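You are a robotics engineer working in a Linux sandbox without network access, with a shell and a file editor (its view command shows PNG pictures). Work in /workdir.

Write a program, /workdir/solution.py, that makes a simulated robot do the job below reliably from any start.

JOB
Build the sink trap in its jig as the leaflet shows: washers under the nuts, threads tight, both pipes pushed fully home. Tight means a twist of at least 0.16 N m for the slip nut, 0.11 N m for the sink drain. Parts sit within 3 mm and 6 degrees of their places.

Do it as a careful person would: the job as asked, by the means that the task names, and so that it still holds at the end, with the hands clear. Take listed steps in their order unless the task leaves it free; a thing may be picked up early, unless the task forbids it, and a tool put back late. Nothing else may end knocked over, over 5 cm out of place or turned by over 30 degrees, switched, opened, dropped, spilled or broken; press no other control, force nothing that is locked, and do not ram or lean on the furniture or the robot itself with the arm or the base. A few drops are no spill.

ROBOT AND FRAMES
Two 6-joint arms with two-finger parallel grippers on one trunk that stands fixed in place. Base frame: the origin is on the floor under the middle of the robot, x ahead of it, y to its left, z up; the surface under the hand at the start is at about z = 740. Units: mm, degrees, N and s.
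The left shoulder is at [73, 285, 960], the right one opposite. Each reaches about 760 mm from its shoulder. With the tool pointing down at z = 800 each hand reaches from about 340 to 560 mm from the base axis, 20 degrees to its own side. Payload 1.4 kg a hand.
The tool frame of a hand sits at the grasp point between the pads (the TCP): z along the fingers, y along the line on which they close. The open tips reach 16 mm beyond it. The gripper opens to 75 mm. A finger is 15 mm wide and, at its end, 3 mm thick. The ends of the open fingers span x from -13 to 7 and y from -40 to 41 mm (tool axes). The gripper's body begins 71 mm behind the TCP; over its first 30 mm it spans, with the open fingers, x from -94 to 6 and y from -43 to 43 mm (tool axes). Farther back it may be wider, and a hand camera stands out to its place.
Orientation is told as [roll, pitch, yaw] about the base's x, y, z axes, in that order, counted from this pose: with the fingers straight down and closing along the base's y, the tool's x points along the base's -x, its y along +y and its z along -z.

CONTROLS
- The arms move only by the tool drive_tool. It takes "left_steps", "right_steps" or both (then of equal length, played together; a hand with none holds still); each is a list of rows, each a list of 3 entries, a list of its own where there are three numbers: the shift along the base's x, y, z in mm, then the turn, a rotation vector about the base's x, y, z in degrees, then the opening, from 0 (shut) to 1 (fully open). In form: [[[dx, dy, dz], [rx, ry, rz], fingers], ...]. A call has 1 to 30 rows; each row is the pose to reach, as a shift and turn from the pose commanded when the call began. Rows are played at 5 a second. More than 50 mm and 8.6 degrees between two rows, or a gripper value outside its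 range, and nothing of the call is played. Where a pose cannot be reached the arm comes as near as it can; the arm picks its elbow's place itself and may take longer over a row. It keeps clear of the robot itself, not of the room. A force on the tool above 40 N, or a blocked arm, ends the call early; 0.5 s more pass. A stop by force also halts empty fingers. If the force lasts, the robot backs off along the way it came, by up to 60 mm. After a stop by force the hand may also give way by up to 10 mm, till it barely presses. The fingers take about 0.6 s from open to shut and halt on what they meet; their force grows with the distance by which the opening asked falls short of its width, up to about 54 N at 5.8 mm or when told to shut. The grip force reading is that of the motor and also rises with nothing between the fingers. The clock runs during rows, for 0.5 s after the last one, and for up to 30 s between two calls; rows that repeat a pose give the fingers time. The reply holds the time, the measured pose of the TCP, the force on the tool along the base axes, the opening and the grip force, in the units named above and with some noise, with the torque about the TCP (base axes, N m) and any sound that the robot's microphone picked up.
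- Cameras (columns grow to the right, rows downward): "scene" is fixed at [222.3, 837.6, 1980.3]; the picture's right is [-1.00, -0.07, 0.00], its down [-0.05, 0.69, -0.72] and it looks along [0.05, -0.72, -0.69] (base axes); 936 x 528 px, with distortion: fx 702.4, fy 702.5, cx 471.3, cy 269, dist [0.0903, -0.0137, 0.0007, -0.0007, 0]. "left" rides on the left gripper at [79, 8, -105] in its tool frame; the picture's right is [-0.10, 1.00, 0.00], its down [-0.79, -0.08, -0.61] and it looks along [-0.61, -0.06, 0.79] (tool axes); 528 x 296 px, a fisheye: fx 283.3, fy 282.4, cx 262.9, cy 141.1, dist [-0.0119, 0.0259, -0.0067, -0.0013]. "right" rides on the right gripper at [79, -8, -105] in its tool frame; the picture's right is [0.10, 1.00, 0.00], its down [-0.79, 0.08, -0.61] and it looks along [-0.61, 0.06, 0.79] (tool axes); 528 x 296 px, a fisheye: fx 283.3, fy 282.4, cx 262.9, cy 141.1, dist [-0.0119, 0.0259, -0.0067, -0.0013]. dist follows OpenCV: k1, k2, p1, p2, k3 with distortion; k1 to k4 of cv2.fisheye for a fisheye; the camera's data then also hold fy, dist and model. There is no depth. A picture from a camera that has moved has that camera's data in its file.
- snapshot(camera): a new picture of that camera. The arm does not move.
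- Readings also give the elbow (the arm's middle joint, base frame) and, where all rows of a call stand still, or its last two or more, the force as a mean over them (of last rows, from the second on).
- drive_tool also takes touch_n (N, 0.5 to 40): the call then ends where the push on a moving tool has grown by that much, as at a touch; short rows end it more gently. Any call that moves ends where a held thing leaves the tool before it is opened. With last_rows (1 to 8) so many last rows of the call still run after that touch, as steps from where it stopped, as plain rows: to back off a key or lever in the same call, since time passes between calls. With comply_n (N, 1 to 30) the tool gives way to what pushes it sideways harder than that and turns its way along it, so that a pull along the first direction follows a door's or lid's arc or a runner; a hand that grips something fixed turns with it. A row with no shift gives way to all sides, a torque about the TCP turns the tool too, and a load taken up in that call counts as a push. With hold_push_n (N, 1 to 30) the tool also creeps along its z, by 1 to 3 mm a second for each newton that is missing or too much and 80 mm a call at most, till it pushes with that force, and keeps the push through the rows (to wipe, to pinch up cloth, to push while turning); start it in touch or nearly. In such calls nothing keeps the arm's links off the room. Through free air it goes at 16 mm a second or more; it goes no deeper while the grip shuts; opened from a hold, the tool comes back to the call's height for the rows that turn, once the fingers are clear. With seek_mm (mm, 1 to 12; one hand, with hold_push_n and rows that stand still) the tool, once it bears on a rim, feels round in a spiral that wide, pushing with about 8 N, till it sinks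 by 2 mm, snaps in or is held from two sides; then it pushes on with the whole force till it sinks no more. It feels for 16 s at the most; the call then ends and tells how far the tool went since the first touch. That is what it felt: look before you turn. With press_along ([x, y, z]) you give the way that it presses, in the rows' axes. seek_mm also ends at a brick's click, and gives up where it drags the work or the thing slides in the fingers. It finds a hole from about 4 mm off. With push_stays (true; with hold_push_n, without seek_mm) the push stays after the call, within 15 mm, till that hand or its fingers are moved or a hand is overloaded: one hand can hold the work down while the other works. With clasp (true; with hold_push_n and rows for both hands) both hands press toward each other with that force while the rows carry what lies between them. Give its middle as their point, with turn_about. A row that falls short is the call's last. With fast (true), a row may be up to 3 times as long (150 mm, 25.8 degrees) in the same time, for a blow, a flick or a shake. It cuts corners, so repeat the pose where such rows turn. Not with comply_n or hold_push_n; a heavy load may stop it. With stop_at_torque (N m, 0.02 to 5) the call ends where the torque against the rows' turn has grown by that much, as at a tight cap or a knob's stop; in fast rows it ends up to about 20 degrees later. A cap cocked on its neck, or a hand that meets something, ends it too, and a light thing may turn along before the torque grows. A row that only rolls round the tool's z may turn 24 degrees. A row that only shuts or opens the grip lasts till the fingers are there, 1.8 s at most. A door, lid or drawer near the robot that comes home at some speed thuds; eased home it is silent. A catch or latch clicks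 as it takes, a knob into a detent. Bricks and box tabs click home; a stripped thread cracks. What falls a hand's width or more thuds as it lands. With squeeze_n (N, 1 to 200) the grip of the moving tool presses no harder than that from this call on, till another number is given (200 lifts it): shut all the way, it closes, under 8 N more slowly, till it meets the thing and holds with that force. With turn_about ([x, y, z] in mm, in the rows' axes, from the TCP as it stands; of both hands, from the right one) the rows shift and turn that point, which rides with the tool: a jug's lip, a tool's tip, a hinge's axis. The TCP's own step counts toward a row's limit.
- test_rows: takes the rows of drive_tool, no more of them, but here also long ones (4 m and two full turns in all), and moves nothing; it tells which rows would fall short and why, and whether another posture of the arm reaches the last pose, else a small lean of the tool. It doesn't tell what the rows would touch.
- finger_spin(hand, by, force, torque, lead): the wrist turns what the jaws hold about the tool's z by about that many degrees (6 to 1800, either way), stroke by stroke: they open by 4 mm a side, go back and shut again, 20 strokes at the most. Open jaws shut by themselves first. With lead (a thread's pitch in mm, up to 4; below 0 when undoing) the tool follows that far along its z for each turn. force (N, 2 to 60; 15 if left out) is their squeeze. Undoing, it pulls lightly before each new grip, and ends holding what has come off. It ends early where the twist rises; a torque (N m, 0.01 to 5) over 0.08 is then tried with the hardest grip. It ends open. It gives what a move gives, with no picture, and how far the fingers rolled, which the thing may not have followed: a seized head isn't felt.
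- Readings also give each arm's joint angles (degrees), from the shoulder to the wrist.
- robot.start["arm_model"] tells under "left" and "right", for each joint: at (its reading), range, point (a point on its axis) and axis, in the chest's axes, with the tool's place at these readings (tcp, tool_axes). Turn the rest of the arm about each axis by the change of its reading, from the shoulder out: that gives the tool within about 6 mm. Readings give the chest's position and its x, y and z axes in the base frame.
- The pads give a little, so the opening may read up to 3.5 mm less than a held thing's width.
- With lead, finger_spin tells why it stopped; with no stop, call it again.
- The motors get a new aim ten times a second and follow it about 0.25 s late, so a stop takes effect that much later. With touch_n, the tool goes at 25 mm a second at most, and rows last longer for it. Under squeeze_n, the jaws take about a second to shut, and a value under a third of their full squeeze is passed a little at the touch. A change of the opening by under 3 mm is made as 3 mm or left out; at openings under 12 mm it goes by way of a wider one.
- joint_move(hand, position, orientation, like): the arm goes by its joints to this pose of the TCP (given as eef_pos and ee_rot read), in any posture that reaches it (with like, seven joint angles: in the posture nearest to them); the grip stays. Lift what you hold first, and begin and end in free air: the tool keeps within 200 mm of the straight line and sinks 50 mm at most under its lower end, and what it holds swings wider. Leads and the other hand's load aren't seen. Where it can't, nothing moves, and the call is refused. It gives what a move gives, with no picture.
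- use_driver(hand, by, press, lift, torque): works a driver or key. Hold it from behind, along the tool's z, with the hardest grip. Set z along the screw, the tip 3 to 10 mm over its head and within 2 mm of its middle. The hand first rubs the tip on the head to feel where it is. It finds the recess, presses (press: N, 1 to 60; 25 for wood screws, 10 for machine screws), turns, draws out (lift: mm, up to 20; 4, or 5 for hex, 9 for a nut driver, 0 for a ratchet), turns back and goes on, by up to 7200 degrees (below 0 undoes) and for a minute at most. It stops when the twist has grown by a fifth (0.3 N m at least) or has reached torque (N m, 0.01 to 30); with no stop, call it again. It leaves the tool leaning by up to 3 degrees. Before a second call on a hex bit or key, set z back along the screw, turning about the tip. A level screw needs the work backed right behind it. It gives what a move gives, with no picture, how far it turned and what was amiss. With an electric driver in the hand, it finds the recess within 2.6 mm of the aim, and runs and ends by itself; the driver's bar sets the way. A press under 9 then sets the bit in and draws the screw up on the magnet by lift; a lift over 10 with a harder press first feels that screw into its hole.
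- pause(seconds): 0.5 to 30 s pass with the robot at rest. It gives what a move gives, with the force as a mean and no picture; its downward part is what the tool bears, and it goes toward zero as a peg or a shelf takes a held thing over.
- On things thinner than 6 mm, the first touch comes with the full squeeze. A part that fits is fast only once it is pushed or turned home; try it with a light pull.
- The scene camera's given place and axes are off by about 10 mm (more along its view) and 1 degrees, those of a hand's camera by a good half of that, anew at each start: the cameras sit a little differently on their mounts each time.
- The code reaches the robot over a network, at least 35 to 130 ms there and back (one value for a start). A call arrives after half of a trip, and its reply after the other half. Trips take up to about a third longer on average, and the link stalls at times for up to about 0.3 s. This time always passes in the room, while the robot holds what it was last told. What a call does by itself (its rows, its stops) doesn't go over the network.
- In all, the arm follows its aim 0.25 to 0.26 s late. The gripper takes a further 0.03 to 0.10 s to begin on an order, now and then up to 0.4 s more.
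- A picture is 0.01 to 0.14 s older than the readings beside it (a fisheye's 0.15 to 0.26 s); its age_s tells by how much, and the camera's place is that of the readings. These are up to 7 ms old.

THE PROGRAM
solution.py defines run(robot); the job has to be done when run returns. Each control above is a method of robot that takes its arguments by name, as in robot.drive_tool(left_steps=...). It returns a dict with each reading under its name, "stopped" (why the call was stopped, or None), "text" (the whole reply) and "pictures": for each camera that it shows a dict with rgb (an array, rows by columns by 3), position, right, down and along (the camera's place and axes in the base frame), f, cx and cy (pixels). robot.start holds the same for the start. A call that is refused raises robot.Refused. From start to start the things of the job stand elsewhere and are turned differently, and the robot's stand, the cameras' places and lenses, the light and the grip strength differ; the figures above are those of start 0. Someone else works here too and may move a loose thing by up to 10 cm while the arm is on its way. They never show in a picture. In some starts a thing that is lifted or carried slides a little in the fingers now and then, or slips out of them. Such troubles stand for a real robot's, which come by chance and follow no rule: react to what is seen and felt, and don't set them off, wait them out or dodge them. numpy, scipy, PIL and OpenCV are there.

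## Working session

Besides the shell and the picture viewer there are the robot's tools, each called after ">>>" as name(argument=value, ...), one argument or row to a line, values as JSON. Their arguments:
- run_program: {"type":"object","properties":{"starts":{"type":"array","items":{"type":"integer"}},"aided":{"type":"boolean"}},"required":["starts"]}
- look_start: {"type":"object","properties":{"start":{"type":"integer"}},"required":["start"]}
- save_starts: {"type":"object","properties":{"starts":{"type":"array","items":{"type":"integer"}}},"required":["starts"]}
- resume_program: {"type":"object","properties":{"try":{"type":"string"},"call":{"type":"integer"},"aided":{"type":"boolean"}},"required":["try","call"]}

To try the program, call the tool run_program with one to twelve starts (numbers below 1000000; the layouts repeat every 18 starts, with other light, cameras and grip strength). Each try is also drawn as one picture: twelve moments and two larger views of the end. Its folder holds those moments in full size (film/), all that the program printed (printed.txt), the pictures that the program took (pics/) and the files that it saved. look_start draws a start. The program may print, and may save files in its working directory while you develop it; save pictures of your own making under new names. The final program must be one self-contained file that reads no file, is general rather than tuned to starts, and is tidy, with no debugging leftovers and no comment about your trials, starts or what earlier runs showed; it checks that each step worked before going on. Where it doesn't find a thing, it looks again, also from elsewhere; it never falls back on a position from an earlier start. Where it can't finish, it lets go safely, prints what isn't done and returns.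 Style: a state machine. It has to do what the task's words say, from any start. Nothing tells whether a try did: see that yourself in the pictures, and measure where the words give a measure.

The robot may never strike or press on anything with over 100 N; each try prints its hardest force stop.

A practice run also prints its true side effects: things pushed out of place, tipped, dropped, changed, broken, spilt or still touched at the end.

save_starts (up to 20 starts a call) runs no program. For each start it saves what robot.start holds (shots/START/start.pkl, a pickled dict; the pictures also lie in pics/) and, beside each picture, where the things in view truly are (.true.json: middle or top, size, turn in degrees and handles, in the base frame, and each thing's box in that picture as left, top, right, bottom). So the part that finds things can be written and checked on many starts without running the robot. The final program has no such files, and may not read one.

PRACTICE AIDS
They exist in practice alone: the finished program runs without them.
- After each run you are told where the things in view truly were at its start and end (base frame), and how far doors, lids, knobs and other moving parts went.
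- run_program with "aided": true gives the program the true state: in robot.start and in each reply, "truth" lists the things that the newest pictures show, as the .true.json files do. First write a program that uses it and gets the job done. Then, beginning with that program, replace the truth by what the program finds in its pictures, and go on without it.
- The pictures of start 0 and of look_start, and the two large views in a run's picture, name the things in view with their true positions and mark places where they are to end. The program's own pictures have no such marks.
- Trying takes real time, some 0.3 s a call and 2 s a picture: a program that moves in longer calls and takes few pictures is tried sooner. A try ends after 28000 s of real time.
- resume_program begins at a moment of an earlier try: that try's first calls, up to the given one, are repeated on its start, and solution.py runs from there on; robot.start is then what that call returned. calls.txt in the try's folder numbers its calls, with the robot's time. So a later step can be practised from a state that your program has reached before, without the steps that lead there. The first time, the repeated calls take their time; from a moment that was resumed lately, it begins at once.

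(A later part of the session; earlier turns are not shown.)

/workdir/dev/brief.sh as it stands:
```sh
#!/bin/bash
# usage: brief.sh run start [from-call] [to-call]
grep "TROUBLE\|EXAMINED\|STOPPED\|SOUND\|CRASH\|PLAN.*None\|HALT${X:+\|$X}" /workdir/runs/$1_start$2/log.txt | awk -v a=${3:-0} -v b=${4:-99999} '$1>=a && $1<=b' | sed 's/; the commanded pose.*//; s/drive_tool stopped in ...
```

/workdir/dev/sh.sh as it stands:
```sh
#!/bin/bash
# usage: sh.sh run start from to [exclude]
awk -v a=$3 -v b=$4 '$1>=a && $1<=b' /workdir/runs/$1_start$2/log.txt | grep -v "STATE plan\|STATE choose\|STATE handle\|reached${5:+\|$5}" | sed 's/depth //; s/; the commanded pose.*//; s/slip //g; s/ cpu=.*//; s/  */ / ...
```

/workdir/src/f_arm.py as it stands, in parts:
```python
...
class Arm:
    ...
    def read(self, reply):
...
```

>>> run_program(
  starts=[27,28,29,30,31,32,33,34,35,36,41,43],
  aided=true,
)

```text
start 27: the program ran to its end; ended at 2831 s after 1576 calls; force stops 0; side effects: none; picture: runs/063_start27/film.png
truly, at the start (base frame, mm): trap bend middle [459.0, -20.0, 760.0], turned -92.0 degrees; slip washer middle [467.0, -390.0, 767.0], turned -99.0 degrees; slip washer middle [457.0, -460.0, 767.0], turned -99.0 degrees; wall flange middle [482.0, 249.0, 748.0], turned 103.0 degrees; tailpiece gasket middle [446.0, -529.0, 767.0], turned -99.0 degrees; drain strainer middle [427.0, -301.0, 757.0], turned 78.0 degrees; slip nut middle [663.0, 40.0, 750.0], turned 142.0 degrees; slip nut middle [582.0, 127.0, 750.0], turned 66.0 degrees; chrome tailpiece middle [452.0, -199.0, 768.0], turned -3.0 degrees; wall arm middle [477.0, -684.0, 756.0], turned -15.0 degrees; sink drain middle [750.0, 72.0, 759.0], turned -91.0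 degrees; peg board middle [491.0, -470.0, 757.0], turned -99.0 degrees
truly, at the end (base frame, mm): trap bend middle [510.0, -225.0, 817.0], turned -90.0 degrees; wall flange middle [513.0, -390.0, 905.0], turned 3.0 degrees; drain strainer middle [512.0, -188.0, 971.0], turned 116.0 degrees; slip nut middle [511.0, -187.0, 882.0], turned -75.0 degrees; slip nut middle [511.0, -266.0, 860.0], turned -147.0 degrees; chrome tailpiece middle [511.0, -187.0, 897.0], turned 165.0 degrees; wall arm middle [512.0, -336.0, 877.0], turned -89.0 degrees; sink drain middle [511.0, -188.0, 948.0], turned -161.0 degrees; peg board middle [491.0, -470.0, 757.0], turned -99.0 degrees
The trap is built.

start 28: the program ran to its end; ended at 2208 s after 1208 calls; force stops 0; side effects: none; picture: runs/063_start28/film.png
truly, at the start (base frame, mm): trap bend middle [386.0, -90.0, 760.0], turned -87.0 degrees; slip washer middle [482.0, -412.0, 767.0], turned -88.0 degrees; slip washer middle [485.0, -482.0, 767.0], turned -88.0 degrees; wall flange middle [413.0, 211.0, 748.0], turned -86.0 degrees; tailpiece gasket middle [489.0, -552.0, 767.0], turned -88.0 degrees; drain strainer middle [396.0, -471.0, 757.0], turned 126.0 degrees; slip nut middle [513.0, 128.0, 750.0], turned -29.0 degrees; slip nut middle [588.0, 303.0, 750.0], turned 65.0 degrees; chrome tailpiece middle [655.0, -520.0, 756.0], turned 147.0 degrees; wall arm middle [464.0, -682.0, 756.0], turned -17.0 degrees; sink drain middle [673.0, -35.0, 759.0], turned -33.0 degrees; peg board middle [521.0, -485.0, 757.0], turned -88.0 degrees
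truly, at the end (base frame, mm): trap bend middle [510.0, -225.0, 817.0], turned -90.0 degrees; slip washer middle [510.0, -268.0, 861.0], turned -64.0 degrees; wall flange middle [413.0, 211.0, 748.0], turned -86.0 degrees; tailpiece gasket middle [489.0, -552.0, 767.0], turned -88.0 degrees; drain strainer middle [396.0, -471.0, 757.0], turned 126.0 degrees; slip nut middle [510.0, -267.0, 859.0], turned 130.0 degrees; slip nut middle [511.0, -188.0, 883.0], turned 167.0 degrees; chrome tailpiece middle [511.0, -189.0, 898.0], turned -84.0 degrees; wall arm middle [511.0, -338.0, 874.0], turned -90.0 degrees; sink drain middle [673.0, -35.0, 759.0], turned -33.0 degrees; peg board middle [521.0, -485.0, 757.0], turned -88.0 degrees; trap leaflet middle [801.0, -318.0, 873.0], turned -95.0 degrees

start 29: the program ran to its end; ended at 1624 s after 786 calls; force stops 0; side effects: none; picture: runs/063_start29/film.png
truly, at the start (base frame, mm): trap bend middle [531.0, 85.0, 760.0], turned -101.0 degrees; slip washer middle [371.0, -303.0, 767.0], turned -91.0 degrees; slip washer middle [369.0, -373.0, 767.0], turned -91.0 degrees; wall flange middle [409.0, 251.0, 748.0], turned -153.0 degrees; tailpiece gasket middle [368.0, -443.0, 767.0], turned -91.0 degrees; drain strainer middle [448.0, -424.0, 771.0], turned -55.0 degrees; slip nut middle [347.0, 16.0, 750.0], turned -165.0 degrees; slip nut middle [710.0, 82.0, 750.0], turned 173.0 degrees; chrome tailpiece middle [482.0, -127.0, 768.0], turned -39.0 degrees; wall arm middle [504.0, -594.0, 756.0], turned 13.0 degrees; sink drain middle [541.0, 382.0, 759.0], turned 150.0 degrees; peg board middle [404.0, -379.0, 757.0], turned -91.0 degrees
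truly, at the end (base frame, mm): trap bend middle [510.0, -125.0, 817.0], turned -90.0 degrees; slip washer middle [512.0, -86.0, 884.0], turned -74.0 degrees; slip washer middle [511.0, -165.0, 863.0], turned -68.0 degrees; wall flange middle [409.0, 251.0, 748.0], turned -153.0 degrees; tailpiece gasket middle [368.0, -443.0, 767.0], turned -91.0 degrees; drain strainer middle [448.0, -424.0, 771.0], turned -55.0 degrees; slip nut middle [347.0, 16.0, 750.0], turned -165.0 degrees; slip nut middle [710.0, 82.0, 750.0], turned 173.0 degrees; chrome tailpiece middle [248.0, -135.0, 756.0], turned -43.0 degrees; wall arm middle [504.0, -594.0, 756.0], turned 13.0 degrees; sink drain middle [541.0, 382.0, 759.0], turned 150.0 degrees; peg board middle [404.0, -379.0, 757.0], turned -91.0 degrees; trap leaflet middle [835.0, -190.0, 873.0], turned -76.0 degrees

start 30: the program ran to its end; ended at 1172 s after 660 calls; force stops 0; side effects: tr tail is still touched; tr tail does not stay where it was left; picture: runs/063_start30/film.png
truly, at the start (base frame, mm): trap bend middle [533.0, 163.0, 760.0], turned -89.0 degrees; slip washer middle [523.0, -192.0, 767.0], turned -88.0 degrees; slip washer middle [525.0, -262.0, 767.0], turned -88.0 degrees; wall flange middle [265.0, 220.0, 748.0], turned 40.0 degrees; tailpiece gasket middle [527.0, -332.0, 767.0], turned -88.0 degrees; drain strainer middle [630.0, -85.0, 757.0], turned 71.0 degrees; slip nut middle [326.0, -27.0, 750.0], turned -128.0 degrees; slip nut middle [654.0, 60.0, 750.0], turned -70.0 degrees; chrome tailpiece middle [395.0, -293.0, 756.0], turned 111.0 degrees; wall arm middle [460.0, -487.0, 756.0], turned -32.0 degrees; sink drain middle [507.0, 378.0, 759.0],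 turned -81.0 degrees
truly, at the end (base frame, mm): trap bend middle [510.0, -25.0, 817.0], turned -90.0 degrees; slip washer middle [508.0, -68.0, 860.0], turned -78.0 degrees; slip washer middle [509.0, 10.0, 885.0], turned -43.0 degrees; wall flange middle [265.0, 220.0, 748.0], turned 40.0 degrees; tailpiece gasket middle [527.0, -332.0, 767.0], turned -88.0 degrees; drain strainer middle [630.0, -85.0, 757.0], turned 71.0 degrees; slip nut middle [509.0, -68.0, 858.0], turned 47.0 degrees; slip nut middle [508.0, 11.0, 883.0], turned 95.0 degrees; chrome tailpiece middle [504.0, 7.0, 952.0], turned -114.0 degrees; wall arm middle [460.0, -487.0, 756.0], turned -32.0 degrees; sink drain middle [507.0, 378.0, 759.0], turned -81.0 degrees; peg board middle [560.0, -266.0, 757.0], turned -88.0 degrees; trap leaflet middle [835.0, -62.0, 873.0], turned -97.0 degrees

start 31: the program ran to its end; ended at 2491 s after 1735 calls; force stops 0; side effects: tr drain is still touched; picture: runs/063_start31/film.png
truly, at the start (base frame, mm): trap bend middle [512.0, 82.0, 760.0], turned -93.0 degrees; slip washer middle [454.0, -304.0, 767.0], turned -90.0 degrees; slip washer middle [454.0, -374.0, 767.0], turned -90.0 degrees; wall flange middle [512.0, 356.0, 748.0], turned 155.0 degrees; tailpiece gasket middle [454.0, -444.0, 767.0], turned -90.0 degrees; drain strainer middle [482.0, -647.0, 757.0], turned -77.0 degrees; slip nut middle [268.0, -73.0, 750.0], turned 115.0 degrees; slip nut middle [430.0, 218.0, 750.0], turned 165.0 degrees; chrome tailpiece middle [397.0, -526.0, 756.0], turned -65.0 degrees; wall arm middle [536.0, -561.0, 756.0], turned 0.0 degrees; sink drain middle [640.0, 29.0, 759.0], turned -119.0 degrees; peg board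 middle [489.0, -379.0, 757.0], turned -90.0 degrees
truly, at the end (base frame, mm): trap bend middle [381.0, 58.0, 804.0], turned -58.0 degrees; slip washer middle [403.0, 33.0, 855.0], turned -36.0 degrees; wall flange middle [474.0, -57.0, 919.0], turned 23.0 degrees; tailpiece gasket middle [364.0, 115.0, 914.0], turned -24.0 degrees; drain strainer middle [482.0, -647.0, 757.0], turned -77.0 degrees; slip nut middle [403.0, 33.0, 853.0], turned -63.0 degrees; slip nut middle [362.0, 104.0, 860.0], turned 10.0 degrees; chrome tailpiece middle [363.0, 107.0, 875.0], turned -102.0 degrees; wall arm middle [443.0, -20.0, 883.0], turned -55.0 degrees; sink drain middle [364.0, 118.0, 925.0], turned -37.0 degrees

start 32: the program ran to its end; ended at 1143 s after 637 calls; force stops 0; side effects: tr tail is still touched; picture: runs/063_start32/film.png
truly, at the start (base frame, mm): trap bend middle [524.0, 191.0, 760.0], turned -77.0 degrees; slip washer middle [448.0, -196.0, 767.0], turned -98.0 degrees; slip washer middle [439.0, -265.0, 767.0], turned -98.0 degrees; wall flange middle [277.0, 61.0, 748.0], turned -48.0 degrees; tailpiece gasket middle [430.0, -334.0, 767.0], turned -98.0 degrees; drain strainer middle [636.0, -65.0, 757.0], turned 166.0 degrees; slip nut middle [636.0, 325.0, 750.0], turned -164.0 degrees; slip nut middle [626.0, 36.0, 750.0], turned -67.0 degrees; chrome tailpiece middle [377.0, -181.0, 756.0], turned 47.0 degrees; wall arm middle [477.0, -491.0, 756.0], turned 2.0 degrees; sink drain middle [518.0, 468.0, 759.0], turned 119.0 degrees; peg board middle [473.0, -275.0, 757.0], turned -98.0 degrees
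truly, at the end (base frame, mm): trap bend middle [510.0, -25.0, 817.0], turned -91.0 degrees; slip washer middle [510.0, 10.0, 885.0], turned -91.0 degrees; slip washer middle [510.0, -68.0, 860.0], turned -68.0 degrees; wall flange middle [277.0, 61.0, 748.0], turned -48.0 degrees; tailpiece gasket middle [430.0, -334.0, 767.0], turned -98.0 degrees; drain strainer middle [636.0, -65.0, 757.0], turned 166.0 degrees; slip nut middle [510.0, 10.0, 884.0], turned -7.0 degrees; slip nut middle [509.0, -68.0, 858.0], turned 151.0 degrees; chrome tailpiece middle [507.0, 8.0, 954.0], turned -173.0 degrees; wall arm middle [477.0, -491.0, 756.0], turned 2.0 degrees; sink drain middle [518.0, 468.0, 759.0], turned 119.0 degrees; peg board middle [473.0, -275.0, 757.0], turned -98.0 degrees; trap leaflet middle [820.0, -150.0, 873.0], turned -85.0 degrees

start 33: the program ran to its end; ended at 2470 s after 1502 calls; force stops 0; side effects: none; picture: runs/063_start33/film.png
truly, at the start (base frame, mm): trap bend middle [545.0, 175.0, 760.0], turned -67.0 degrees; slip washer middle [402.0, -175.0, 767.0], turned -105.0 degrees; slip washer middle [384.0, -242.0, 767.0], turned -105.0 degrees; wall flange middle [564.0, 393.0, 748.0], turned -105.0 degrees; tailpiece gasket middle [366.0, -310.0, 767.0], turned -105.0 degrees; drain strainer middle [600.0, -94.0, 757.0], turned 84.0 degrees; slip nut middle [407.0, 310.0, 750.0], turned 63.0 degrees; slip nut middle [615.0, -26.0, 750.0], turned 13.0 degrees; chrome tailpiece middle [431.0, -49.0, 764.0], turned 177.0 degrees; wall arm middle [457.0, -468.0, 756.0], turned 9.0 degrees; sink drain middle [312.0, 318.0, 759.0], turned -100.0 degrees; peg board middle [416.0, -256.0, 757.0], turned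 -105.0 degrees
truly, at the end (base frame, mm): trap bend middle [510.0, -25.0, 817.0], turned -90.0 degrees; wall flange middle [509.0, -179.0, 921.0], turned -1.0 degrees; drain strainer middle [507.0, 28.0, 967.0], turned 101.0 degrees; slip nut middle [509.0, -62.0, 864.0], turned -132.0 degrees; slip nut middle [509.0, 20.0, 878.0], turned 174.0 degrees; chrome tailpiece middle [508.0, 21.0, 893.0], turned -47.0 degrees; wall arm middle [509.0, -129.0, 889.0], turned -89.0 degrees; sink drain middle [508.0, 25.0, 943.0], turned 169.0 degrees; peg board middle [416.0, -256.0, 757.0], turned -105.0 degrees
The trap is built.

start 34: the program ran to its end; ended at 1263 s after 712 calls; force stops 0; side effects: tr tail is still touched; picture: runs/063_start34/film.png
truly, at the start (base frame, mm): trap bend middle [445.0, 215.0, 760.0], turned -73.0 degrees; slip washer middle [499.0, -158.0, 767.0], turned -81.0 degrees; slip washer middle [510.0, -227.0, 767.0], turned -81.0 degrees; wall flange middle [651.0, 384.0, 748.0], turned -117.0 degrees; tailpiece gasket middle [520.0, -296.0, 767.0], turned -81.0 degrees; drain strainer middle [604.0, 95.0, 757.0], turned -142.0 degrees; slip nut middle [367.0, 538.0, 750.0], turned -91.0 degrees; slip nut middle [559.0, 357.0, 750.0], turned -14.0 degrees; chrome tailpiece middle [558.0, -118.0, 770.0], turned -95.0 degrees; wall arm middle [434.0, -441.0, 756.0], turned 13.0 degrees; sink drain middle [468.0, 384.0, 759.0], turned -52.0 degrees; peg board middle [545.0, -227.0, 757.0], turned -81.0 degrees
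truly, at the end (base frame, mm): trap bend middle [510.0, 25.0, 817.0], turned -91.0 degrees; slip washer middle [509.0, -18.0, 860.0], turned -66.0 degrees; slip washer middle [510.0, 60.0, 885.0], turned -66.0 degrees; wall flange middle [651.0, 384.0, 748.0], turned -117.0 degrees; tailpiece gasket middle [520.0, -296.0, 767.0], turned -81.0 degrees; drain strainer middle [326.0, 1.0, 757.0], turned -132.0 degrees; slip nut middle [509.0, -18.0, 858.0], turned 55.0 degrees; slip nut middle [510.0, 60.0, 884.0], turned 129.0 degrees; chrome tailpiece middle [509.0, 53.0, 949.0], turned -140.0 degrees; wall arm middle [434.0, -441.0, 756.0], turned 13.0 degrees; sink drain middle [468.0, 384.0, 759.0], turned -52.0 degrees; peg board middle [545.0, -227.0, 757.0], turned -81.0 degrees; trap leaflet middle [847.0, 77.0, 873.0], turned -74.0 degrees

start 35: the program ran to its end; ended at 1638 s after 959 calls; force stops 1, the hardest at 40 N; side effects: tr tail is still touched; picture: runs/063_start35/film.png
truly, at the start (base frame, mm): trap bend middle [573.0, -357.0, 760.0], turned -98.0 degrees; slip washer middle [267.0, -548.0, 767.0], turned -138.0 degrees; slip washer middle [215.0, -594.0, 767.0], turned -138.0 degrees; wall flange middle [677.0, -135.0, 748.0], turned -152.0 degrees; tailpiece gasket middle [163.0, -641.0, 767.0], turned -138.0 degrees; drain strainer middle [98.0, -529.0, 757.0], turned 170.0 degrees; slip nut middle [711.0, -230.0, 750.0], turned 153.0 degrees; slip nut middle [669.0, 9.0, 750.0], turned 152.0 degrees; chrome tailpiece middle [394.0, -599.0, 756.0], turned -37.0 degrees; wall arm middle [165.0, -841.0, 756.0], turned -61.0 degrees; sink drain middle [474.0, -12.0, 759.0], turned -29.0 degrees; peg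 board middle [235.0, -624.0, 757.0], turned -138.0 degrees
truly, at the end (base frame, mm): trap bend middle [378.0, -414.0, 816.0], turned -136.0 degrees; slip washer middle [413.0, -380.0, 877.0], turned -100.0 degrees; slip washer middle [353.0, -437.0, 867.0], turned -90.0 degrees; wall flange middle [677.0, -135.0, 748.0], turned -152.0 degrees; tailpiece gasket middle [163.0, -641.0, 767.0], turned -138.0 degrees; drain strainer middle [98.0, -529.0, 757.0], turned 170.0 degrees; slip nut middle [412.0, -380.0, 875.0], turned -44.0 degrees; slip nut middle [354.0, -438.0, 865.0], turned -36.0 degrees; chrome tailpiece middle [414.0, -379.0, 890.0], turned 61.0 degrees; wall arm middle [165.0, -841.0, 756.0], turned -61.0 degrees; sink drain middle [417.0, 13.0, 759.0], turned -31.0 degrees; peg board middle [235.0, -624.0, 757.0], turned -138.0 degrees; trap leaflet middle [528.0, -711.0, 873.0], turned -139.0 degrees

start 36: the program ran to its end; ended at 2174 s after 1186 calls; force stops 0; side effects: none; picture: runs/063_start36/film.png
truly, at the start (base frame, mm): trap bend middle [417.0, -285.0, 760.0], turned -140.0 degrees; slip washer middle [204.0, -555.0, 767.0], turned -137.0 degrees; slip washer middle [153.0, -603.0, 767.0], turned -137.0 degrees; wall flange middle [635.0, -175.0, 748.0], turned -111.0 degrees; tailpiece gasket middle [102.0, -651.0, 767.0], turned -137.0 degrees; drain strainer middle [144.0, -486.0, 757.0], turned 79.0 degrees; slip nut middle [355.0, -113.0, 750.0], turned 49.0 degrees; slip nut middle [630.0, -320.0, 750.0], turned 127.0 degrees; chrome tailpiece middle [344.0, -588.0, 756.0], turned 3.0 degrees; wall arm middle [-11.0, -764.0, 756.0], turned -47.0 degrees; sink drain middle [493.0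, -31.0, 759.0], turned 52.0 degrees; peg board middle [174.0, -632.0, 757.0], turned -137.0 degrees
truly, at the end (base frame, mm): trap bend middle [389.0, -88.0, 761.0], turned -39.0 degrees; wall flange middle [635.0, -175.0, 748.0], turned -111.0 degrees; tailpiece gasket middle [102.0, -651.0, 767.0], turned -137.0 degrees; drain strainer middle [144.0, -486.0, 757.0], turned 79.0 degrees; slip nut middle [452.0, -74.0, 767.0], turned 130.0 degrees; slip nut middle [398.0, -13.0, 766.0], turned 134.0 degrees; chrome tailpiece middle [344.0, -588.0, 756.0], turned 3.0 degrees; wall arm middle [-11.0, -764.0, 756.0], turned -47.0 degrees; sink drain middle [493.0, -31.0, 759.0], turned 52.0 degrees; peg board middle [174.0, -632.0, 757.0], turned -137.0 degrees

start 41: the program ran to its end; ended at 1340 s after 792 calls; force stops 0; side effects: tr tail is still touched; tr tail does not stay where it was left; picture: runs/063_start41/film.png
truly, at the start (base frame, mm): trap bend middle [640.0, 215.0, 760.0], turned -91.0 degrees; slip washer middle [440.0, -155.0, 767.0], turned -93.0 degrees; slip washer middle [436.0, -225.0, 767.0], turned -93.0 degrees; wall flange middle [714.0, 399.0, 748.0], turned 102.0 degrees; tailpiece gasket middle [432.0, -295.0, 767.0], turned -93.0 degrees; drain strainer middle [512.0, 25.0, 769.0], turned -24.0 degrees; slip nut middle [503.0, 489.0, 750.0], turned -14.0 degrees; slip nut middle [513.0, 372.0, 750.0], turned 176.0 degrees; chrome tailpiece middle [539.0, -493.0, 756.0], turned 175.0 degrees; wall arm middle [584.0, -411.0, 756.0], turned 0.0 degrees; sink drain middle [391.0, 289.0, 759.0], turned 141.0 degrees; peg board middle [471.0, -232.0, 757.0], turned -93.0 degrees
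truly, at the end (base frame, mm): trap bend middle [560.0, 25.0, 817.0], turned -90.0 degrees; slip washer middle [560.0, 62.0, 885.0], turned -65.0 degrees; slip washer middle [559.0, -17.0, 861.0], turned -71.0 degrees; wall flange middle [714.0, 399.0, 748.0], turned 102.0 degrees; tailpiece gasket middle [432.0, -295.0, 767.0], turned -93.0 degrees; drain strainer middle [294.0, -129.0, 757.0], turned -50.0 degrees; slip nut middle [559.0, 62.0, 884.0], turned -138.0 degrees; slip nut middle [559.0, -17.0, 859.0], turned 6.0 degrees; chrome tailpiece middle [558.0, 59.0, 948.0], turned 111.0 degrees; wall arm middle [584.0, -411.0, 756.0], turned 0.0 degrees; sink drain middle [391.0, 289.0, 759.0], turned 141.0 degrees; trap leaflet middle [751.0, -96.0, 873.0], turned -87.0 degrees; peg board middle [471.0, -232.0, 757.0], turned -93.0 degrees

start 43: the program ran to its end; ended at 2129 s after 1268 calls; force stops 0; side effects: none; picture: runs/063_start43/film.png
truly, at the start (base frame, mm): trap bend middle [442.0, 244.0, 760.0], turned -107.0 degrees; slip washer middle [464.0, -101.0, 767.0], turned -91.0 degrees; slip washer middle [463.0, -171.0, 767.0], turned -91.0 degrees; wall flange middle [434.0, 539.0, 748.0], turned 73.0 degrees; tailpiece gasket middle [462.0, -241.0, 767.0], turned -91.0 degrees; drain strainer middle [585.0, -36.0, 762.0], turned 41.0 degrees; slip nut middle [418.0, 102.0, 750.0], turned 33.0 degrees; slip nut middle [612.0, 270.0, 750.0], turned 45.0 degrees; chrome tailpiece middle [658.0, -102.0, 756.0], turned 16.0 degrees; wall arm middle [552.0, -378.0, 756.0], turned -7.0 degrees; sink drain middle [703.0, 486.0, 759.0], turned 118.0 degrees; peg board middle [498.0, -177.0, 757.0], turned -91.0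 degrees
truly, at the end (base frame, mm): trap bend middle [510.0, 75.0, 817.0], turned -90.0 degrees; wall flange middle [508.0, -81.0, 912.0], turned 1.0 degrees; drain strainer middle [505.0, 119.0, 969.0], turned 179.0 degrees; slip nut middle [508.0, 36.0, 862.0], turned -118.0 degrees; slip nut middle [508.0, 117.0, 880.0], turned -155.0 degrees; chrome tailpiece middle [507.0, 117.0, 895.0], turned 178.0 degrees; wall arm middle [508.0, -33.0, 882.0], turned -90.0 degrees; sink drain middle [506.0, 118.0, 946.0], turned 60.0 degrees; peg board middle [497.0, -177.0, 757.0], turned -91.0 degrees
The trap is built.
```

```bash
cd /workdir; for s in 27 28 29 30 31 32 33 34 35 36 41 43; do echo "== $s"; X='RESULT' W=90 dev/brief.sh 063 $s | grep -v ' EX ' | awk '{k=$0; sub(/^[0-9]+ /,"",k); if(k==p){c++} else {if(c) printf " x%d",c+1; printf "\n%s",$0; c=0}; p=k} END{if(c) printf " x%d",c+1; print ""}'; done | grep -v '^$' | grep -v 'SOUND'
```

```text
== 27
135 !! the left arm cannot reach that far x2
153 PLAN sink drain None
988 PLAN sink drain None
988 !! the sink drain is not where it should be
1097 !! the fingers did not close on the sink drain
1272 !! the strainer is not where it should be
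1492 !! the tailpiece is not to be seen between the fingers x2
== 28
222 PLAN tailpiece None
317 !! the trap bend did not sit right
476 STOPPED row 23 (left hand): the held thing left the tool
476 !! the left arm was stopped on its way
873 PLAN tailpiece None
873 !! the tailpiece is not where it should be
882 STOPPED row 22 (right hand): the arm was blocked
882 !! the right arm was stopped on its way
1203 !! the right arm cannot reach that far x6
1208 HALT
== 29
156 PLAN nut None x2
334 !! the nut is not where it should be
427 PLAN nut None
427 !! the nut is not where it should be
520 PLAN nut None
520 !! the nut is not where it should be
611 PLAN nut None
611 !! the nut is not where it should be
693 PLAN nut None
693 !! the nut is not where it should be
786 PLAN nut None
786 !! the nut is not where it should be
786 HALT
== 30
615 !! the trap bend is not to be seen x6
660 HALT
== 31
632 !! the trap bend is not to be seen
1049 !! the wall flange does not go in x2
1509 !! the tailpiece is not to be seen x3
1722 !! the sink drain did not sit right
1730 !! the gasket has gone from under the sink drain
1735 STOPPED row 24 (right hand): the arm was blocked
1735 !! the right arm was stopped on its way
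1735 HALT
== 32
593 !! the trap bend is not to be seen x6
637 HALT
== 33
706 !! the trap bend is not to be seen
1453 !! the tailpiece is not to be seen between the fingers
1472 !! the fingers did not close on the tailpiece x2
== 34
667 !! the trap bend is not to be seen x6
712 HALT
== 35
167 !! the jig is not to be seen
169 STOPPED row 4 (left hand): the arm was blocked
175 !! the jig is not to be seen x2
185 STOPPED row 9 (left hand): the arm was blocked
191 !! the jig is not to be seen
598 !! the nut does not get tight
616 STOPPED row 9 (right hand): the held thing left the tool
616 !! the hand was stopped while turning the nut
640 STOPPED row 9 (right hand): the held thing left the tool
640 !! the hand was stopped while turning the nut
676 !! the nut does not get tight
695 STOPPED row 5 (right hand): the held thing left the tool
695 !! the hand was stopped while turning the nut
791 !! the tailpiece does not go home
821 STOPPED row 4 (right hand): the arm was blocked
823 !! the tailpiece does not go home
856 STOPPED row 1 (right hand): the arm was blocked
857 !! the tailpiece does not go home x2
922 STOPPED row 4 (right hand): the force on the tool passed its limit at 40 N (the readin
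924 !! the tailpiece does not go home x2
959 HALT
== 36
471 STOPPED row 4 (right hand): the held thing left the tool
471 !! the hand was stopped while turning the nut
748 !! the nut is not to be seen between the fingers
761 !! the nut is not in the trap
875 !! the washer has gone from under the nut
902 !! the washer is not in the trap
990 !! the washer was not found
1000 !! the washer is not in the trap
1089 !! the washer was not found
1098 !! the washer is not in the trap
1186 !! the washer was not found
1186 HALT
== 41
747 !! the trap bend is not to be seen x6
792 HALT
== 43
783 !! the wall arm is not to be seen between the fingers
```

```bash
cd /workdir/runs; for s in 27 28 31 33 35 43; do echo "== $s"; awk '/STATE insert/{on=1; printf "\n%s %s:",$1,$4; next} /STATE/{on=0} on&&/shaken/{printf " s%s",$3} on&&/ look /{printf " [%s %s %s r%s]",$4,$6,$8,$NF}' 063_start$s/log.txt; echo; done | grep -v '^$'; for s in 30 32 41; do grep -A3 'STATE bring tailp' 063_start$s/log.txt | grep '#gauge' | sed 's/drift.*//' | cut -c1-150 | head -2; done
```

```text
== 27
687 tailpiece: [-46.5 1.0 13.1 r4.1] [-44.1 0.9 13.2 r4.1] [-34.3 0.8 12.5 r4.2] s0 [-14.3 0.6 3.5 r-4.4] s0 [-1.1 0.5 2.8 r-4.7] [-0.9 0.7 2.9 r-4.6]
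812 wall: [-47.3 0.5 11.4 r-2.4] [-43.1 0.7 11.5 r-2.4] [-34.5 0.6 11.5 r-2.8] s0 [-15.1 4.7 11.5 r-2.5] s0 [-2.8 2.4 2.3 r1.1] [-4.2 0.5 0.8 r4.1]
== 28
1041 tailpiece: [-45.8 1.2 13.4 r3.2] [-43.8 0.6 13.1 r3.5] [-33.0 0.2 11.4 r2.9] s0 [-15.0 0.5 4.2 r-4.7] s0 [-0.1 0.2 1.9 r-5.1] [-0.1 0.3 1.9 r-5.2]
1156 wall: [-46.8 1.3 11.6 r-2.5] [-43.7 0.9 12.1 r-2.5] [-33.4 1.7 11.7 r-2.7] s0 [-21.0 0.7 6.6 r3.7] s0 [-5.5 0.1 0.5 r4.1] s0 [-1.2 1.2 1.3 r3.7] [-1.1 1.3 1.3 r3.7]
== 31
641 tailpiece: [-47.6 0.8 14.6 r5.1] [-44.3 0.8 15.2 r5.2] [-32.5 1.1 14.5 r5.4] s0 [-16.8 1.5 9.3 r-1.5] s0 [1.3 1.6 2.7 r-2.4] [1.3 1.0 3.3 r-1.8]
751 wall: [-42.3 2.3 12.0 r-3.0] [-42.8 0.3 12.5 r-3.2] [-32.5 1.1 12.3 r-3.0] s0 [-17.1 3.2 6.0 r4.6] s0 [-1.1 2.2 1.6 r4.7] [-0.8 2.3 1.8 r4.8]
== 33
740 tailpiece: [-46.2 2.5 13.5 r3.7] [-42.6 1.9 13.1 r4.0] [-38.4 1.7 12.5 r3.7] [-42.1 1.6 12.1 r3.7] [-32.3 1.8 11.1 r3.8] s0 [-16.1 1.2 6.8 r-2.8] s0 [-0.6 1.2 1.1 r-3.3] [0.0 1.0 1.1 r-3.3]
876 wall: [-47.3 1.3 12.5 r-3.2] [-42.7 0.1 12.6 r-3.2] [-34.2 0.7 12.7 r-3.4] s0 [-16.8 3.1 6.1 r3.6] s0 [-0.9 1.8 1.2 r4.3] [-1.0 1.6 1.3 r4.4]
== 35
746 tailpiece: [-46.2 0.6 12.4 r3.1] [-43.5 0.6 12.4 r3.1] [-33.2 1.4 12.1 r3.0] s0 [-18.9 2.4 4.7 r-3.7] s0 [-3.2 2.1 2.0 r-4.3] [-3.2 2.1 2.0 r-4.3]
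== 43
659 tailpiece: [-46.7 1.4 13.1 r3.7] [-43.1 0.4 12.5 r3.6] [-33.3 2.6 11.5 r3.4] s0 [-20.7 3.0 5.0 r-4.6] s0 [-9.2 2.9 1.0 r-4.6] s0 [-0.2 2.3 1.4 r-4.5] [-0.3 2.0 1.4 r-4.6]
746 wall: [-46.8 0.4 11.5 r-2.6] [-43.3 0.3 11.7 r-2.6] [-34.7 1.8 11.4 r-2.3] s0 [-18.5 3.6 5.9 r4.0] s0 [-2.0 1.3 1.9 r4.7] [-1.9 1.2 2.0 r4.8]
613 #gauge r jig 0.00/0 bend 0.00/0 washer 0.93/29 washer 0.00/0 nut 0.96/169 nut 0.00/0 tailpiece 0.82/116 
622 #gauge r jig 0.00/0 bend 0.00/0 washer 1.00/25 washer 0.00/0 nut 0.80/167 nut 1.00/28 tailpiece 0.70/115 
591 #gauge r jig 0.00/0 bend 0.00/0 washer 0.00/0 washer 0.00/0 nut 0.00/0 nut 0.00/0 tailpiece 0.81/202 
599 #gauge r jig 0.00/0 bend 0.00/0 washer 0.00/0 washer 0.00/0 nut 0.00/11 nut 0.00/0 tailpiece 0.84/202 
745 #gauge l jig 0.00/0 bend 0.00/0 washer 1.00/21 washer 0.95/39 nut 0.77/62 nut 0.85/120 tailpiece 0.74/135 
754 #gauge l jig 0.00/0 bend 0.00/0 washer 1.00/12 washer 0.00/0 nut 0.95/63 nut 0.00/0 tailpiece 0.81/135 
```

```bash
cd /workdir; W=130 dev/sh.sh 063 31 940 1200 '#\|advance' | head -90
```

```text
942 look -42.4 side 1.4 tilt 1.3 F [ 1. -2. 0.] roll -1.1
945 look -43.2 side 1.2 tilt 0.2 F [-0. -0. -0.] roll -0.9
947 look -42.9 side 0.4 tilt 0.4 F [-2. 2. -0.] roll -1.0
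951 look -42.8 side 1.6 tilt 0.8 F [-1. -1. 1.] roll -1.4
953 look -43.2 side 1.5 tilt 1.8 F [ 1. -0. -0.] roll -1.2
962 look -43.8 side 1.2 tilt 1.5 F [ 2. -2. -0.] roll -1.2
971 look -44.0 side 0.5 tilt 1.7 F [ 2. -1. 1.] roll -1.1
975 look -42.6 side 2.3 tilt 2.0 F [ 1. -2. 0.] roll -1.6
984 look -42.5 side 6.4 tilt 1.4 F [-1. 0. -0.] roll -0.8
989 look -44.1 side 2.8 tilt 1.5 F [ 1. -2. -0.] roll -1.1
998 look -43.9 side 1.5 tilt 1.9 F [ 2. -1. 1.] roll -1.3
1002 look -42.3 side 3.1 tilt 2.9 F [ 0. -3. -0.] roll -1.9
1011 look -43.4 side 0.8 tilt 3.3 F [ 0. -1. -1.] roll -1.8
1020 look -43.9 side 2.0 tilt 3.1 F [ 2. -3. -1.] roll -1.9
1029 look -43.6 side 1.3 tilt 4.6 F [-3. 2. -1.] roll -1.8
1033 look -41.3 side 2.8 tilt 3.6 F [ 1. -2. 0.] roll -1.6
1038 look -44.6 side 3.5 tilt 1.0 F [ 0. 0. -0.] roll -2.2
1040 look -43.5 side 0.4 tilt 1.8 F [ 0. 0. -1.] roll -2.1
1044 look -42.7 side 0.4 tilt 1.7 F [ 0. -2. 0.] roll -2.3
1049 look -42.6 side 2.1 tilt 2.3 F [-1. -0. 0.] roll -2.7
1049 TROUBLE the wall flange does not go in
1049 STATE recover wall flange t=1640
1053 PLAN wall flange place r z6 t73 j3=108 o17
1053 STATE bring wall flange t=1646
1056 look -55.5 side 2.5 tilt 0.2 F [ 3. -4. -2.] roll -2.7
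1056 STATE slide_on wall flange t=1652
1059 look -49.2 side 0.2 tilt 0.6 F [ 1. -2. -1.] roll -2.8
1063 look -44.0 side 1.3 tilt 0.6 F [ 2. -2. -0.] roll -2.8
1065 look -43.6 side 0.4 tilt 0.6 F [ 2. -3. 0.] roll -2.8
1069 look -42.0 side 1.5 tilt 1.4 F [ 1. -1. 0.] roll -3.2
1078 look -44.4 side 2.0 tilt 0.3 F [ 1. -2. -1.] roll -3.1
1082 look -43.9 side 0.3 tilt 1.0 F [ 0. 1. -1.] roll -3.1
1086 look -41.6 side 0.7 tilt 0.8 F [-2. -1. -0.] roll -3.3
1089 look -41.5 side 0.8 tilt 0.9 F [-0. -2. -0.] roll -3.5
1092 look -42.9 side 0.9 tilt 0.9 F [ 1. -1. -0.] roll -3.3
1098 look -43.5 side 0.2 tilt 1.1 F [ 2. -1. -1.] roll -3.3
1102 look -41.3 side 0.4 tilt 1.0 F [ 0. -2. -0.] roll -3.4
1105 look -41.4 side 0.6 tilt 1.1 F [ 1. -4. 0.] roll -3.5
1109 look -42.5 side 0.8 tilt 1.0 F [ 0. -1. 0.] roll -3.3
1113 look -42.8 side 0.5 tilt 0.7 F [ 2. -1. -0.] roll -3.4
1117 look -42.0 side 0.7 tilt 0.4 F [ 0. -1. -0.] roll -3.4
1120 look -42.1 side 0.6 tilt 0.2 F [-0. -1. -0.] roll -3.5
1124 look -43.3 side 0.4 tilt 0.3 F [ 1. -0. -1.] roll -3.4
1128 look -41.9 side 0.4 tilt 0.5 F [ 0. -2. -1.] roll -3.7
1131 look -42.0 side 0.3 tilt 0.3 F [ 2. -2. -1.] roll -3.7
1133 look -42.1 side 1.0 tilt 0.3 F [-1. 0. -0.] roll -3.4
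1138 look -43.9 side 0.6 tilt 0.7 F [-0. -0. -2.] roll -3.5
1142 look -42.2 side 0.5 tilt 0.3 F [ 0. -0. 0.] roll -3.8
1145 look -42.3 side 0.9 tilt 0.3 F [ 1. -1. 0.] roll -4.0
1148 look -43.1 side 1.6 tilt 0.4 F [ 1. -1. -1.] roll -3.6
1152 look -43.6 side 0.2 tilt 0.3 F [ 0. 0. -0.] roll -3.7
1156 look -42.4 side 0.2 tilt 0.7 F [ 1. -1. -0.] roll -3.6
1159 look -42.8 side 1.1 tilt 0.5 F [ 2. -2. -1.] roll -3.9
1164 look -43.5 side 0.8 tilt 1.0 F [ 2. -2. -0.] roll -3.5
1172 look -43.1 side 0.9 tilt 1.0 F [-2. 0. -0.] roll -3.5
1181 look -44.3 side 0.5 tilt 1.7 F [ 0. 0. -0.] roll -3.5
1185 look -41.9 side 0.3 tilt 1.6 F [-0. -1. -0.] roll -3.5
1188 look -42.5 side 0.8 tilt 1.9 F [ 1. -3. -0.] roll -3.6
1192 look -42.7 side 0.5 tilt 1.0 F [ 2. -2. -1.] roll -3.5
1196 look -42.5 side 0.3 tilt 1.2 F [-1. -0. 0.] roll -3.6
1199 look -42.6 side 0.5 tilt 1.1 F [-0. 0. 1.] roll -3.6
```

```bash
cd /workdir; cat dev/g.py; cat dev/gz.py; grep 'PLAN tailp' runs/063_start{30,32,34,41,27,28,43}/log.txt | grep ': *[0-9]* PLAN tailpiece place' | cut -c9-80; python - <<'E'
import cv2,numpy as np
ims=[cv2.imread(f'/workdir/runs/063_start{s}/g/{n}.jpg') for s,n in ((32,591),(30,613),(31,1128),(31,1131))]
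ims=[cv2.resize(i,(600,460),interpolation=cv2.INTER_AREA) for i in ims]
cv2.imwrite('/workdir/dev/v.png',np.vstack([np.hstack(ims[:2]),np.hstack(ims[2:])]))
E
```

```text
import sys,glob,cv2,numpy as np
from lib import grid
d=glob.glob(f'/workdir/runs/{sys.argv[1]}*')[0]; ims=[]
for n in sys.argv[2:]:
    im=cv2.imread(f'{d}/g/{n}.jpg'); im=im[60:-110,130:-130] if len(sys.argv)>3 else im
    im=np.ascontiguousarray(cv2.resize(im,None,fx=.7,fy=.7,interpolation=cv2.INTER_AREA)); cv2.putText(im,n,(5,25),0,.8,(0,255,255),2); ims.append(im)
cv2.imwrite('/workdir/dev/v.png',grid(ims,min(len(ims),2 if len(ims) in (2,4) else 3)))
"""zoom on the joint: gz.py RUN n...; overlays the saved poses"""
from ck import *
d=glob.glob(f'/workdir/runs/{sys.argv[1]}*')[0]; ims=[]
SHP={'jig':JIG,'trap bend':BEND,'slip washer':WASHER,'slip nut':NUT,'tailpiece':TAILPIECE,'wall arm':WALL_ARM,'wall flange':FLANGE,'gasket':GASKET,'sink drain':DRAIN,'strainer':STRAINER}
W,H,K=[int(v) for v in os.environ.get('Z','150,110,3').split(',')]
for n in sys.argv[2:]:
    pic,poses=pickle.load(open(f'{d}/g/{n}.pkl','rb')); placed=[(SHP[k],T) for k,T in poses if k in SHP]
    items=[(Outline(pic,*one,[o for o in placed if o is not one],spacing=5),one[1]) for one in placed] if not os.environ.get('RAW') else []
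    uv=pic.project(apply(placed[-1][1],[0,0,float(os.environ.get('AT',0))]))
    im=draw(pic,items,K,box=(uv,W,H))[...,::-1].copy(); cv2.putText(im,n,(5,22),0,.7,(0,255,255),2); ims.append(im)
cv2.imwrite('/workdir/dev/v.png',grid(ims,min(len(ims),2 if len(ims) in (2,4) else 3)))
_start30/log.txt:609 PLAN tailpiece place r z55 t54 j3=102 o22
_start30/log.txt:619 PLAN tailpiece place r z55 t57 j3=98 o22
_start30/log.txt:628 PLAN tailpiece place r z55 t58 j3=89 o22
_start30/log.txt:637 PLAN tailpiece place r z55 t58 j3=108 o22
_start30/log.txt:646 PLAN tailpiece place r z55 t56 j3=80 o22
_start30/log.txt:655 PLAN tailpiece place r z55 t59 j3=103 o22
_start32/log.txt:587 PLAN tailpiece place r z56 t90 j3=116 o22
_start32/log.txt:597 PLAN tailpiece place r z56 t92 j3=125 o22
_start32/log.txt:605 PLAN tailpiece place r z56 t89 j3=109 o22
_start32/log.txt:614 PLAN tailpiece place r z56 t92 j3=126 o22
_start32/log.txt:623 PLAN tailpiece place r z56 t89 j3=101 o22
_start32/log.txt:632 PLAN tailpiece place r z56 t91 j3=122 o22
_start34/log.txt:661 PLAN tailpiece place l z55 t51 j3=101 o22
_start34/log.txt:671 PLAN tailpiece place l z57 t51 j3=85 o22
_start34/log.txt:680 PLAN tailpiece place l z57 t46 j3=82 o22
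_start34/log.txt:689 PLAN tailpiece place l z57 t49 j3=94 o22
_start34/log.txt:698 PLAN tailpiece place l z57 t45 j3=87 o22
_start34/log.txt:707 PLAN tailpiece place l z57 t52 j3=65 o22
_start41/log.txt:742 PLAN tailpiece place l z54 t49 j3=91 o22
_start41/log.txt:751 PLAN tailpiece place l z54 t55 j3=87 o22
_start41/log.txt:760 PLAN tailpiece place l z54 t51 j3=86 o22
_start41/log.txt:769 PLAN tailpiece place l z54 t53 j3=98 o22
_start41/log.txt:777 PLAN tailpiece place l z54 t54 j3=66 o22
_start41/log.txt:786 PLAN tailpiece place l z59 t51 j3=63 o22
_start27/log.txt:683 PLAN tailpiece place r z55 t62 j3=95 o22
_start28/log.txt:1037 PLAN tailpiece place r z54 t38 j3=82 o22
_start43/log.txt:657 PLAN tailpiece place l z55 t28 j3=83 o22
```

View /workdir/dev/v.png

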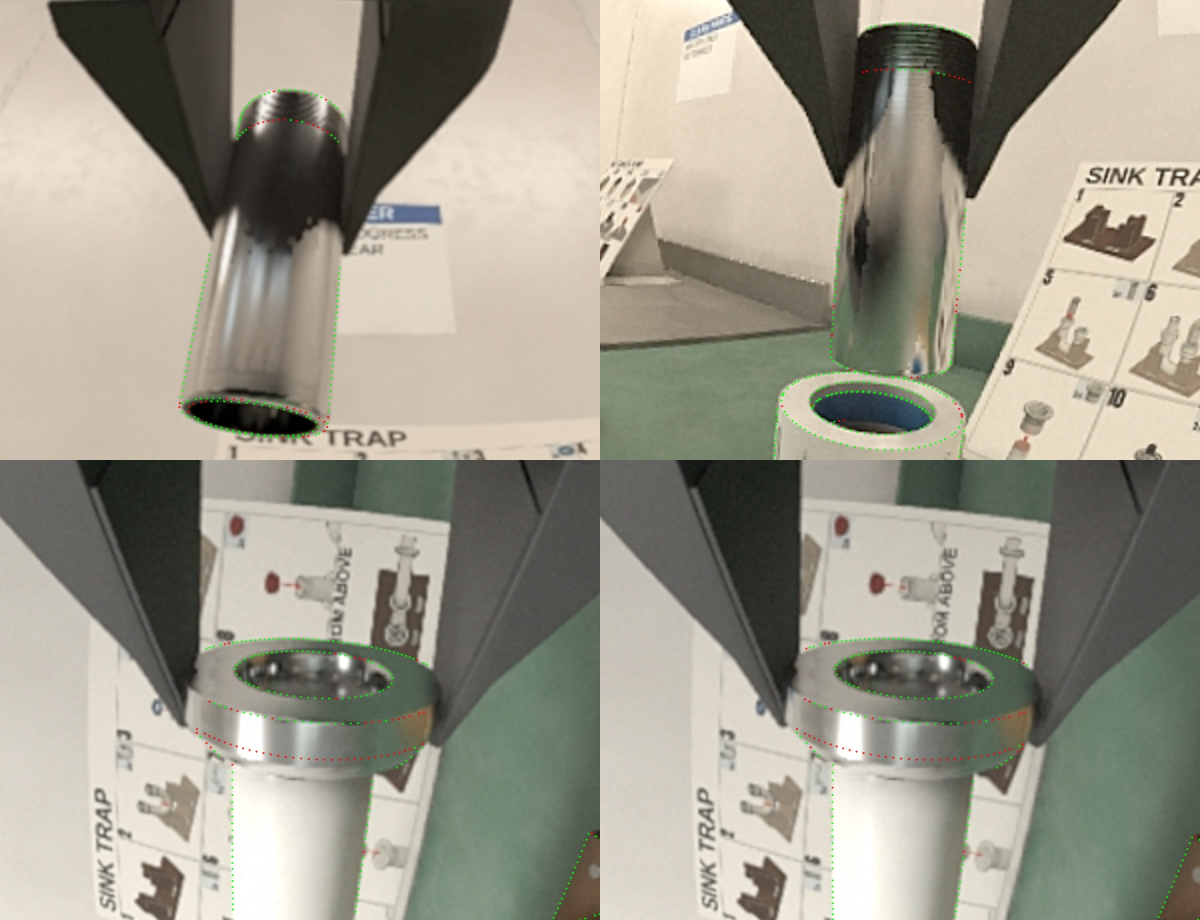

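```bash
cd /workdir; cat > dev/states.py <<'E'
import sys,glob,re,collections
run=sys.argv[1]; D=collections.defaultdict(list)
for d in sorted(glob.glob(f'/workdir/runs/{run}_start*')):
    L=[(int(m[1]),m[2],m[3].strip(),int(m[4])) for m in re.finditer(r'^(\d+) STATE (\w+) (.*?)t=(\d+)',open(d+'/log.txt').read(),re.M)]
    for a,b in zip(L,L[1:]): D[a[1],a[2].split()[-1] if a[2] else ''].append('%d%s'%(b[3]-a[3],'!'*(b[1]=='recover')))
for k,v in D.items():
    if k[0] in (sys.argv[2:] or ['survey','take_stock','cradle','drop_in','set_on_thread','tighten','insert','push_home','slide_on','shift_flange','stand_upright','take_out']): print(*k,':',*v)
E
python dev/states.py 063; for s in 27 28 31 33 43 35 36; do echo "== $s"; W=100 dev/brief.sh 063 $s | grep ' EX ' | sed 's/ EX / /; s/ [a-z]* [-0-9]* [-0-9]* [0-9]* y[-0-9]*//' | tr '\n' ';'; echo; done
```

```text
survey  : 151 173 186 176 167 167 175 172 169 167 170 168
take_stock  : 145 327 119 118 121 121 116 117 135 178 98 133
cradle bend : 22 38 28 29 25 24 22 23 24 26 23 30 21
drop_in washer : 22 42 22 28 22 25 35 20 21 19 22 22 34 23 28 17 24 25 33 25 29 17 24 34
set_on_thread nut : 20 36 32 30 18 27 43 26 21 23 32 32 24 21 30 20 21 220 15 92 22 23
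tighten nut : 168 155 200 184 184 196 217 168 170 225 183 216 181 201 153 161! 20! 26! 43! 21! 37 176! 38 6! 201 189 176 186
insert tailpiece : 30 26 27 50 24 32
push_home tailpiece : 47 45 53 48 47! 35! 31! 36! 38! 30! 33
insert arm : 25 33 29 21 31
push_home arm : 33 33! 53 43 25! 54
slide_on flange : 31 185! 178! 104 133 38
drop_in gasket : 27 39 22 68
set_on_thread drain : 25 73 32 67
tighten drain : 196 214 232 216
drop_in strainer : 42 34 32
stand_upright bend : 22! 19! 52 21! 16! 18!
take_out bend : 21!
shift_flange flange : 31 29 31
take_out drain : 11!
== 27
247 trap bend 0.6 0.3 0.7 t1;300 washer 1.5 0.3 0.5 t1;373 washer 1.5 0.3 0.2 t2;531 nut 0.0 0.0 0.0 t2;663 nut 0.0 0.0 0.0 t5;745 tailpiece 0.8 0.1 1.5 t4;859 wall arm -0.5 0.1 1.1 t2;941 wall flange -0.5 2.2 3.8 t86;988 gasket 1.0 1.1 0.6 t4;1267 sink drain 0.0 0.0 0.0 t4;1473 strainer 1.5 2.5 2.1 t4;1481 trap bend 0.4 0.8 4.4 t4;1504 trap bend 0.5 0.9 4.2 t4;1526 trap bend 0.6 0.9 4.5 t4;1575 trap bend 0.4 0.2 1.6 t1;
== 28
304 trap bend -4.0 0.2 4.7 t5;353 trap bend -0.7 0.7 1.2 t1;410 washer 1.2 0.5 0.4 t2;460 washer 1.5 0.7 0.8 t2;725 nut 0.0 0.0 0.0 t4;868 nut 0.0 0.0 0.0 t4;1087 tailpiece 0.6 0.3 1.2 t4;
== 31
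203 trap bend -0.8 1.1 0.8 t1;252 washer 1.3 0.4 0.3 t2;294 washer 1.4 0.6 0.3 t2;478 nut 0.0 0.0 0.0 t3;604 nut 0.0 0.0 0.0 t5;702 tailpiece 0.7 0.2 1.3 t4;807 wall arm -0.9 0.1 1.3 t0;1377 wall flange 2.8 0.8 1.6 t94;1411 wall flange 0.5 1.1 4.1 t86;1484 gasket 0.6 0.6 3.2 t4;
== 33
271 trap bend -1.1 0.7 0.6 t1;328 washer 1.9 0.6 1.0 t1;373 washer 1.0 1.5 3.5 t2;517 nut 0.0 0.0 0.0 t4;680 nut 0.0 0.0 0.0 t4;815 tailpiece 0.8 0.2 0.7 t4;919 wall arm 0.5 0.1 1.5 t3;1113 wall flange 3.3 1.2 1.1 t87;1135 wall flange 2.4 1.4 2.6 t86;1161 wall flange 0.2 0.7 5.6 t86;1210 gasket 1.8 1.2 3.6 t4;1379 sink drain 0.0 0.0 0.0 t6;1437 strainer 1.6 2.2 2.2 t5;1442 trap bend 0.2 0.9 5.1 t5;1460 trap bend 0.4 1.1 5.2 t5;1481 trap bend 0.4 0.9 5.1 t5;1501 trap bend 0.4 0.8 4.7 t5;
== 43
220 trap bend -0.6 0.6 0.4 t0;280 washer 1.4 0.5 0.2 t0;349 washer 1.3 0.7 0.4 t0;474 nut 0.0 0.0 0.0 t1;611 nut 0.0 0.0 0.0 t4;706 tailpiece 0.3 0.1 0.8 t3;790 wall arm -0.3 0.5 2.0 t4;831 wall arm 0.9 0.0 1.7 t2;915 wall flange -1.0 0.9 1.2 t86;1010 gasket 0.3 0.8 0.5 t4;1209 sink drain 0.0 0.0 0.0 t2;1261 strainer 1.4 1.3 1.3 t2;1266 trap bend -0.1 0.9 1.8 t2;
== 35
251 trap bend -0.0 0.8 1.0 t0;301 washer 0.8 0.3 0.2 t3;351 washer 0.2 0.8 0.3 t2;480 nut 0.0 0.0 0.0 t4;604 nut -3.5 2.3 1.7 t1;626 nut -3.3 1.7 1.8 t3;649 nut -4.7 1.8 2.3 t2;682 nut -3.1 1.8 1.9 t4;704 nut -3.9 1.2 2.3 t3;727 nut 0.0 0.0 0.0 t4;798 tailpiece 2.3 0.6 2.6 t174;831 tailpiece 3.5 0.7 2.0 t173;867 tailpiece 2.7 0.7 4.4 t173;899 tailpiece 1.9 1.4 2.0 t173;936 tailpiece 2.9 1.4 2.9 t173;
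== 36
228 trap bend -0.5 0.5 1.6 t2;288 washer 0.2 0.4 0.8 t2;336 washer 0.5 0.4 0.5 t2;480 nut -3.1 2.2 1.8 t4;503 nut 0.0 0.0 0.0 t4;
```

```bash
cd /workdir; W=110 dev/sh.sh 063 36 440 760 '#\|advance\|closed' | awk '!/ look /||++n%5==0' | head -90
```

```text
445 stroke -50.0 -2.29 twist 0.1 w 51.2
446 stroke -100.0 -2.29 twist 0.13 w 51.2
447 stroke -150.0 -2.29 twist 0.36 w 51.2
455 stroke -25.0 -1.18 twist 0.28 w 51.0
463 stroke -25.0 -1.11 twist 0.23 w 50.8
469 stroke -50.0 -1.07 twist 0.28 w 50.8
470 stroke -100.0 -1.07 twist 0.0 w 39.9
471 STOPPED drive_tool stopped in row 4 (right hand): the held thing left the tool
471 TROUBLE the hand was stopped while turning the nut
471 STATE recover nut t=876
473 STATE examine nut t=880
480 EXAMINED nut -3.1 2.2 1.8 bend [ 4.8 1.4 0.1 1.7 -4.5 -0.2] nut 373 -416 878 y-75 t4
480 STATE tighten nut t=892
480 grasp 50.85 right 9.08 51 90
492 stroke -45.0 -0.76 twist 0.54 w 51.0
499 stroke -25.0 -0.41 twist 0.62 w 51.0
503 STATE examine nut t=930
503 EXAMINED nut 0.0 0.0 0.0 bend [ 4.2 -0.4 0.1 -0.5 -3.4 -0.5] nut 374 -418 878 y-75 t4
503 PLAN nut pick r z15 t0 j3=103 o22 | place r z15 t3 j3=103 o14
507 spotted nut 0.77 [ 0.5 -1. 2.1 1. -1.1 -0. ]
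517 PLAN nut place r z15 t3 j3=102 o14
517 STATE bring nut t=949
521 STATE set_on_thread nut t=958
552 look -10.2 side 0.9 tilt 3.1 F [0. 0. 2.] roll -2.0
585 look -10.6 side 0.6 tilt 5.3 F [-0. -0. 2.] roll 1.2
619 look -19.8 side 0.8 tilt 3.4 F [-0. 0. -1.] roll 4.2
649 look -8.9 side 0.5 tilt 1.4 F [-1. 0. 2.] roll 4.1
682 look -9.0 side 1.8 tilt 1.6 F [-2. 1. -1.] roll 2.3
719 look -8.6 side 1.4 tilt 1.6 F [ 1. -1. 0.] roll 0.9
744 STATE tighten nut t=1178
744 grasp 34.3 right 17.09 51 150
745 SOUND heard thud
748 TROUBLE the nut is not to be seen between the fingers
748 STATE recover nut t=1184
750 STATE examine nut t=1189
```

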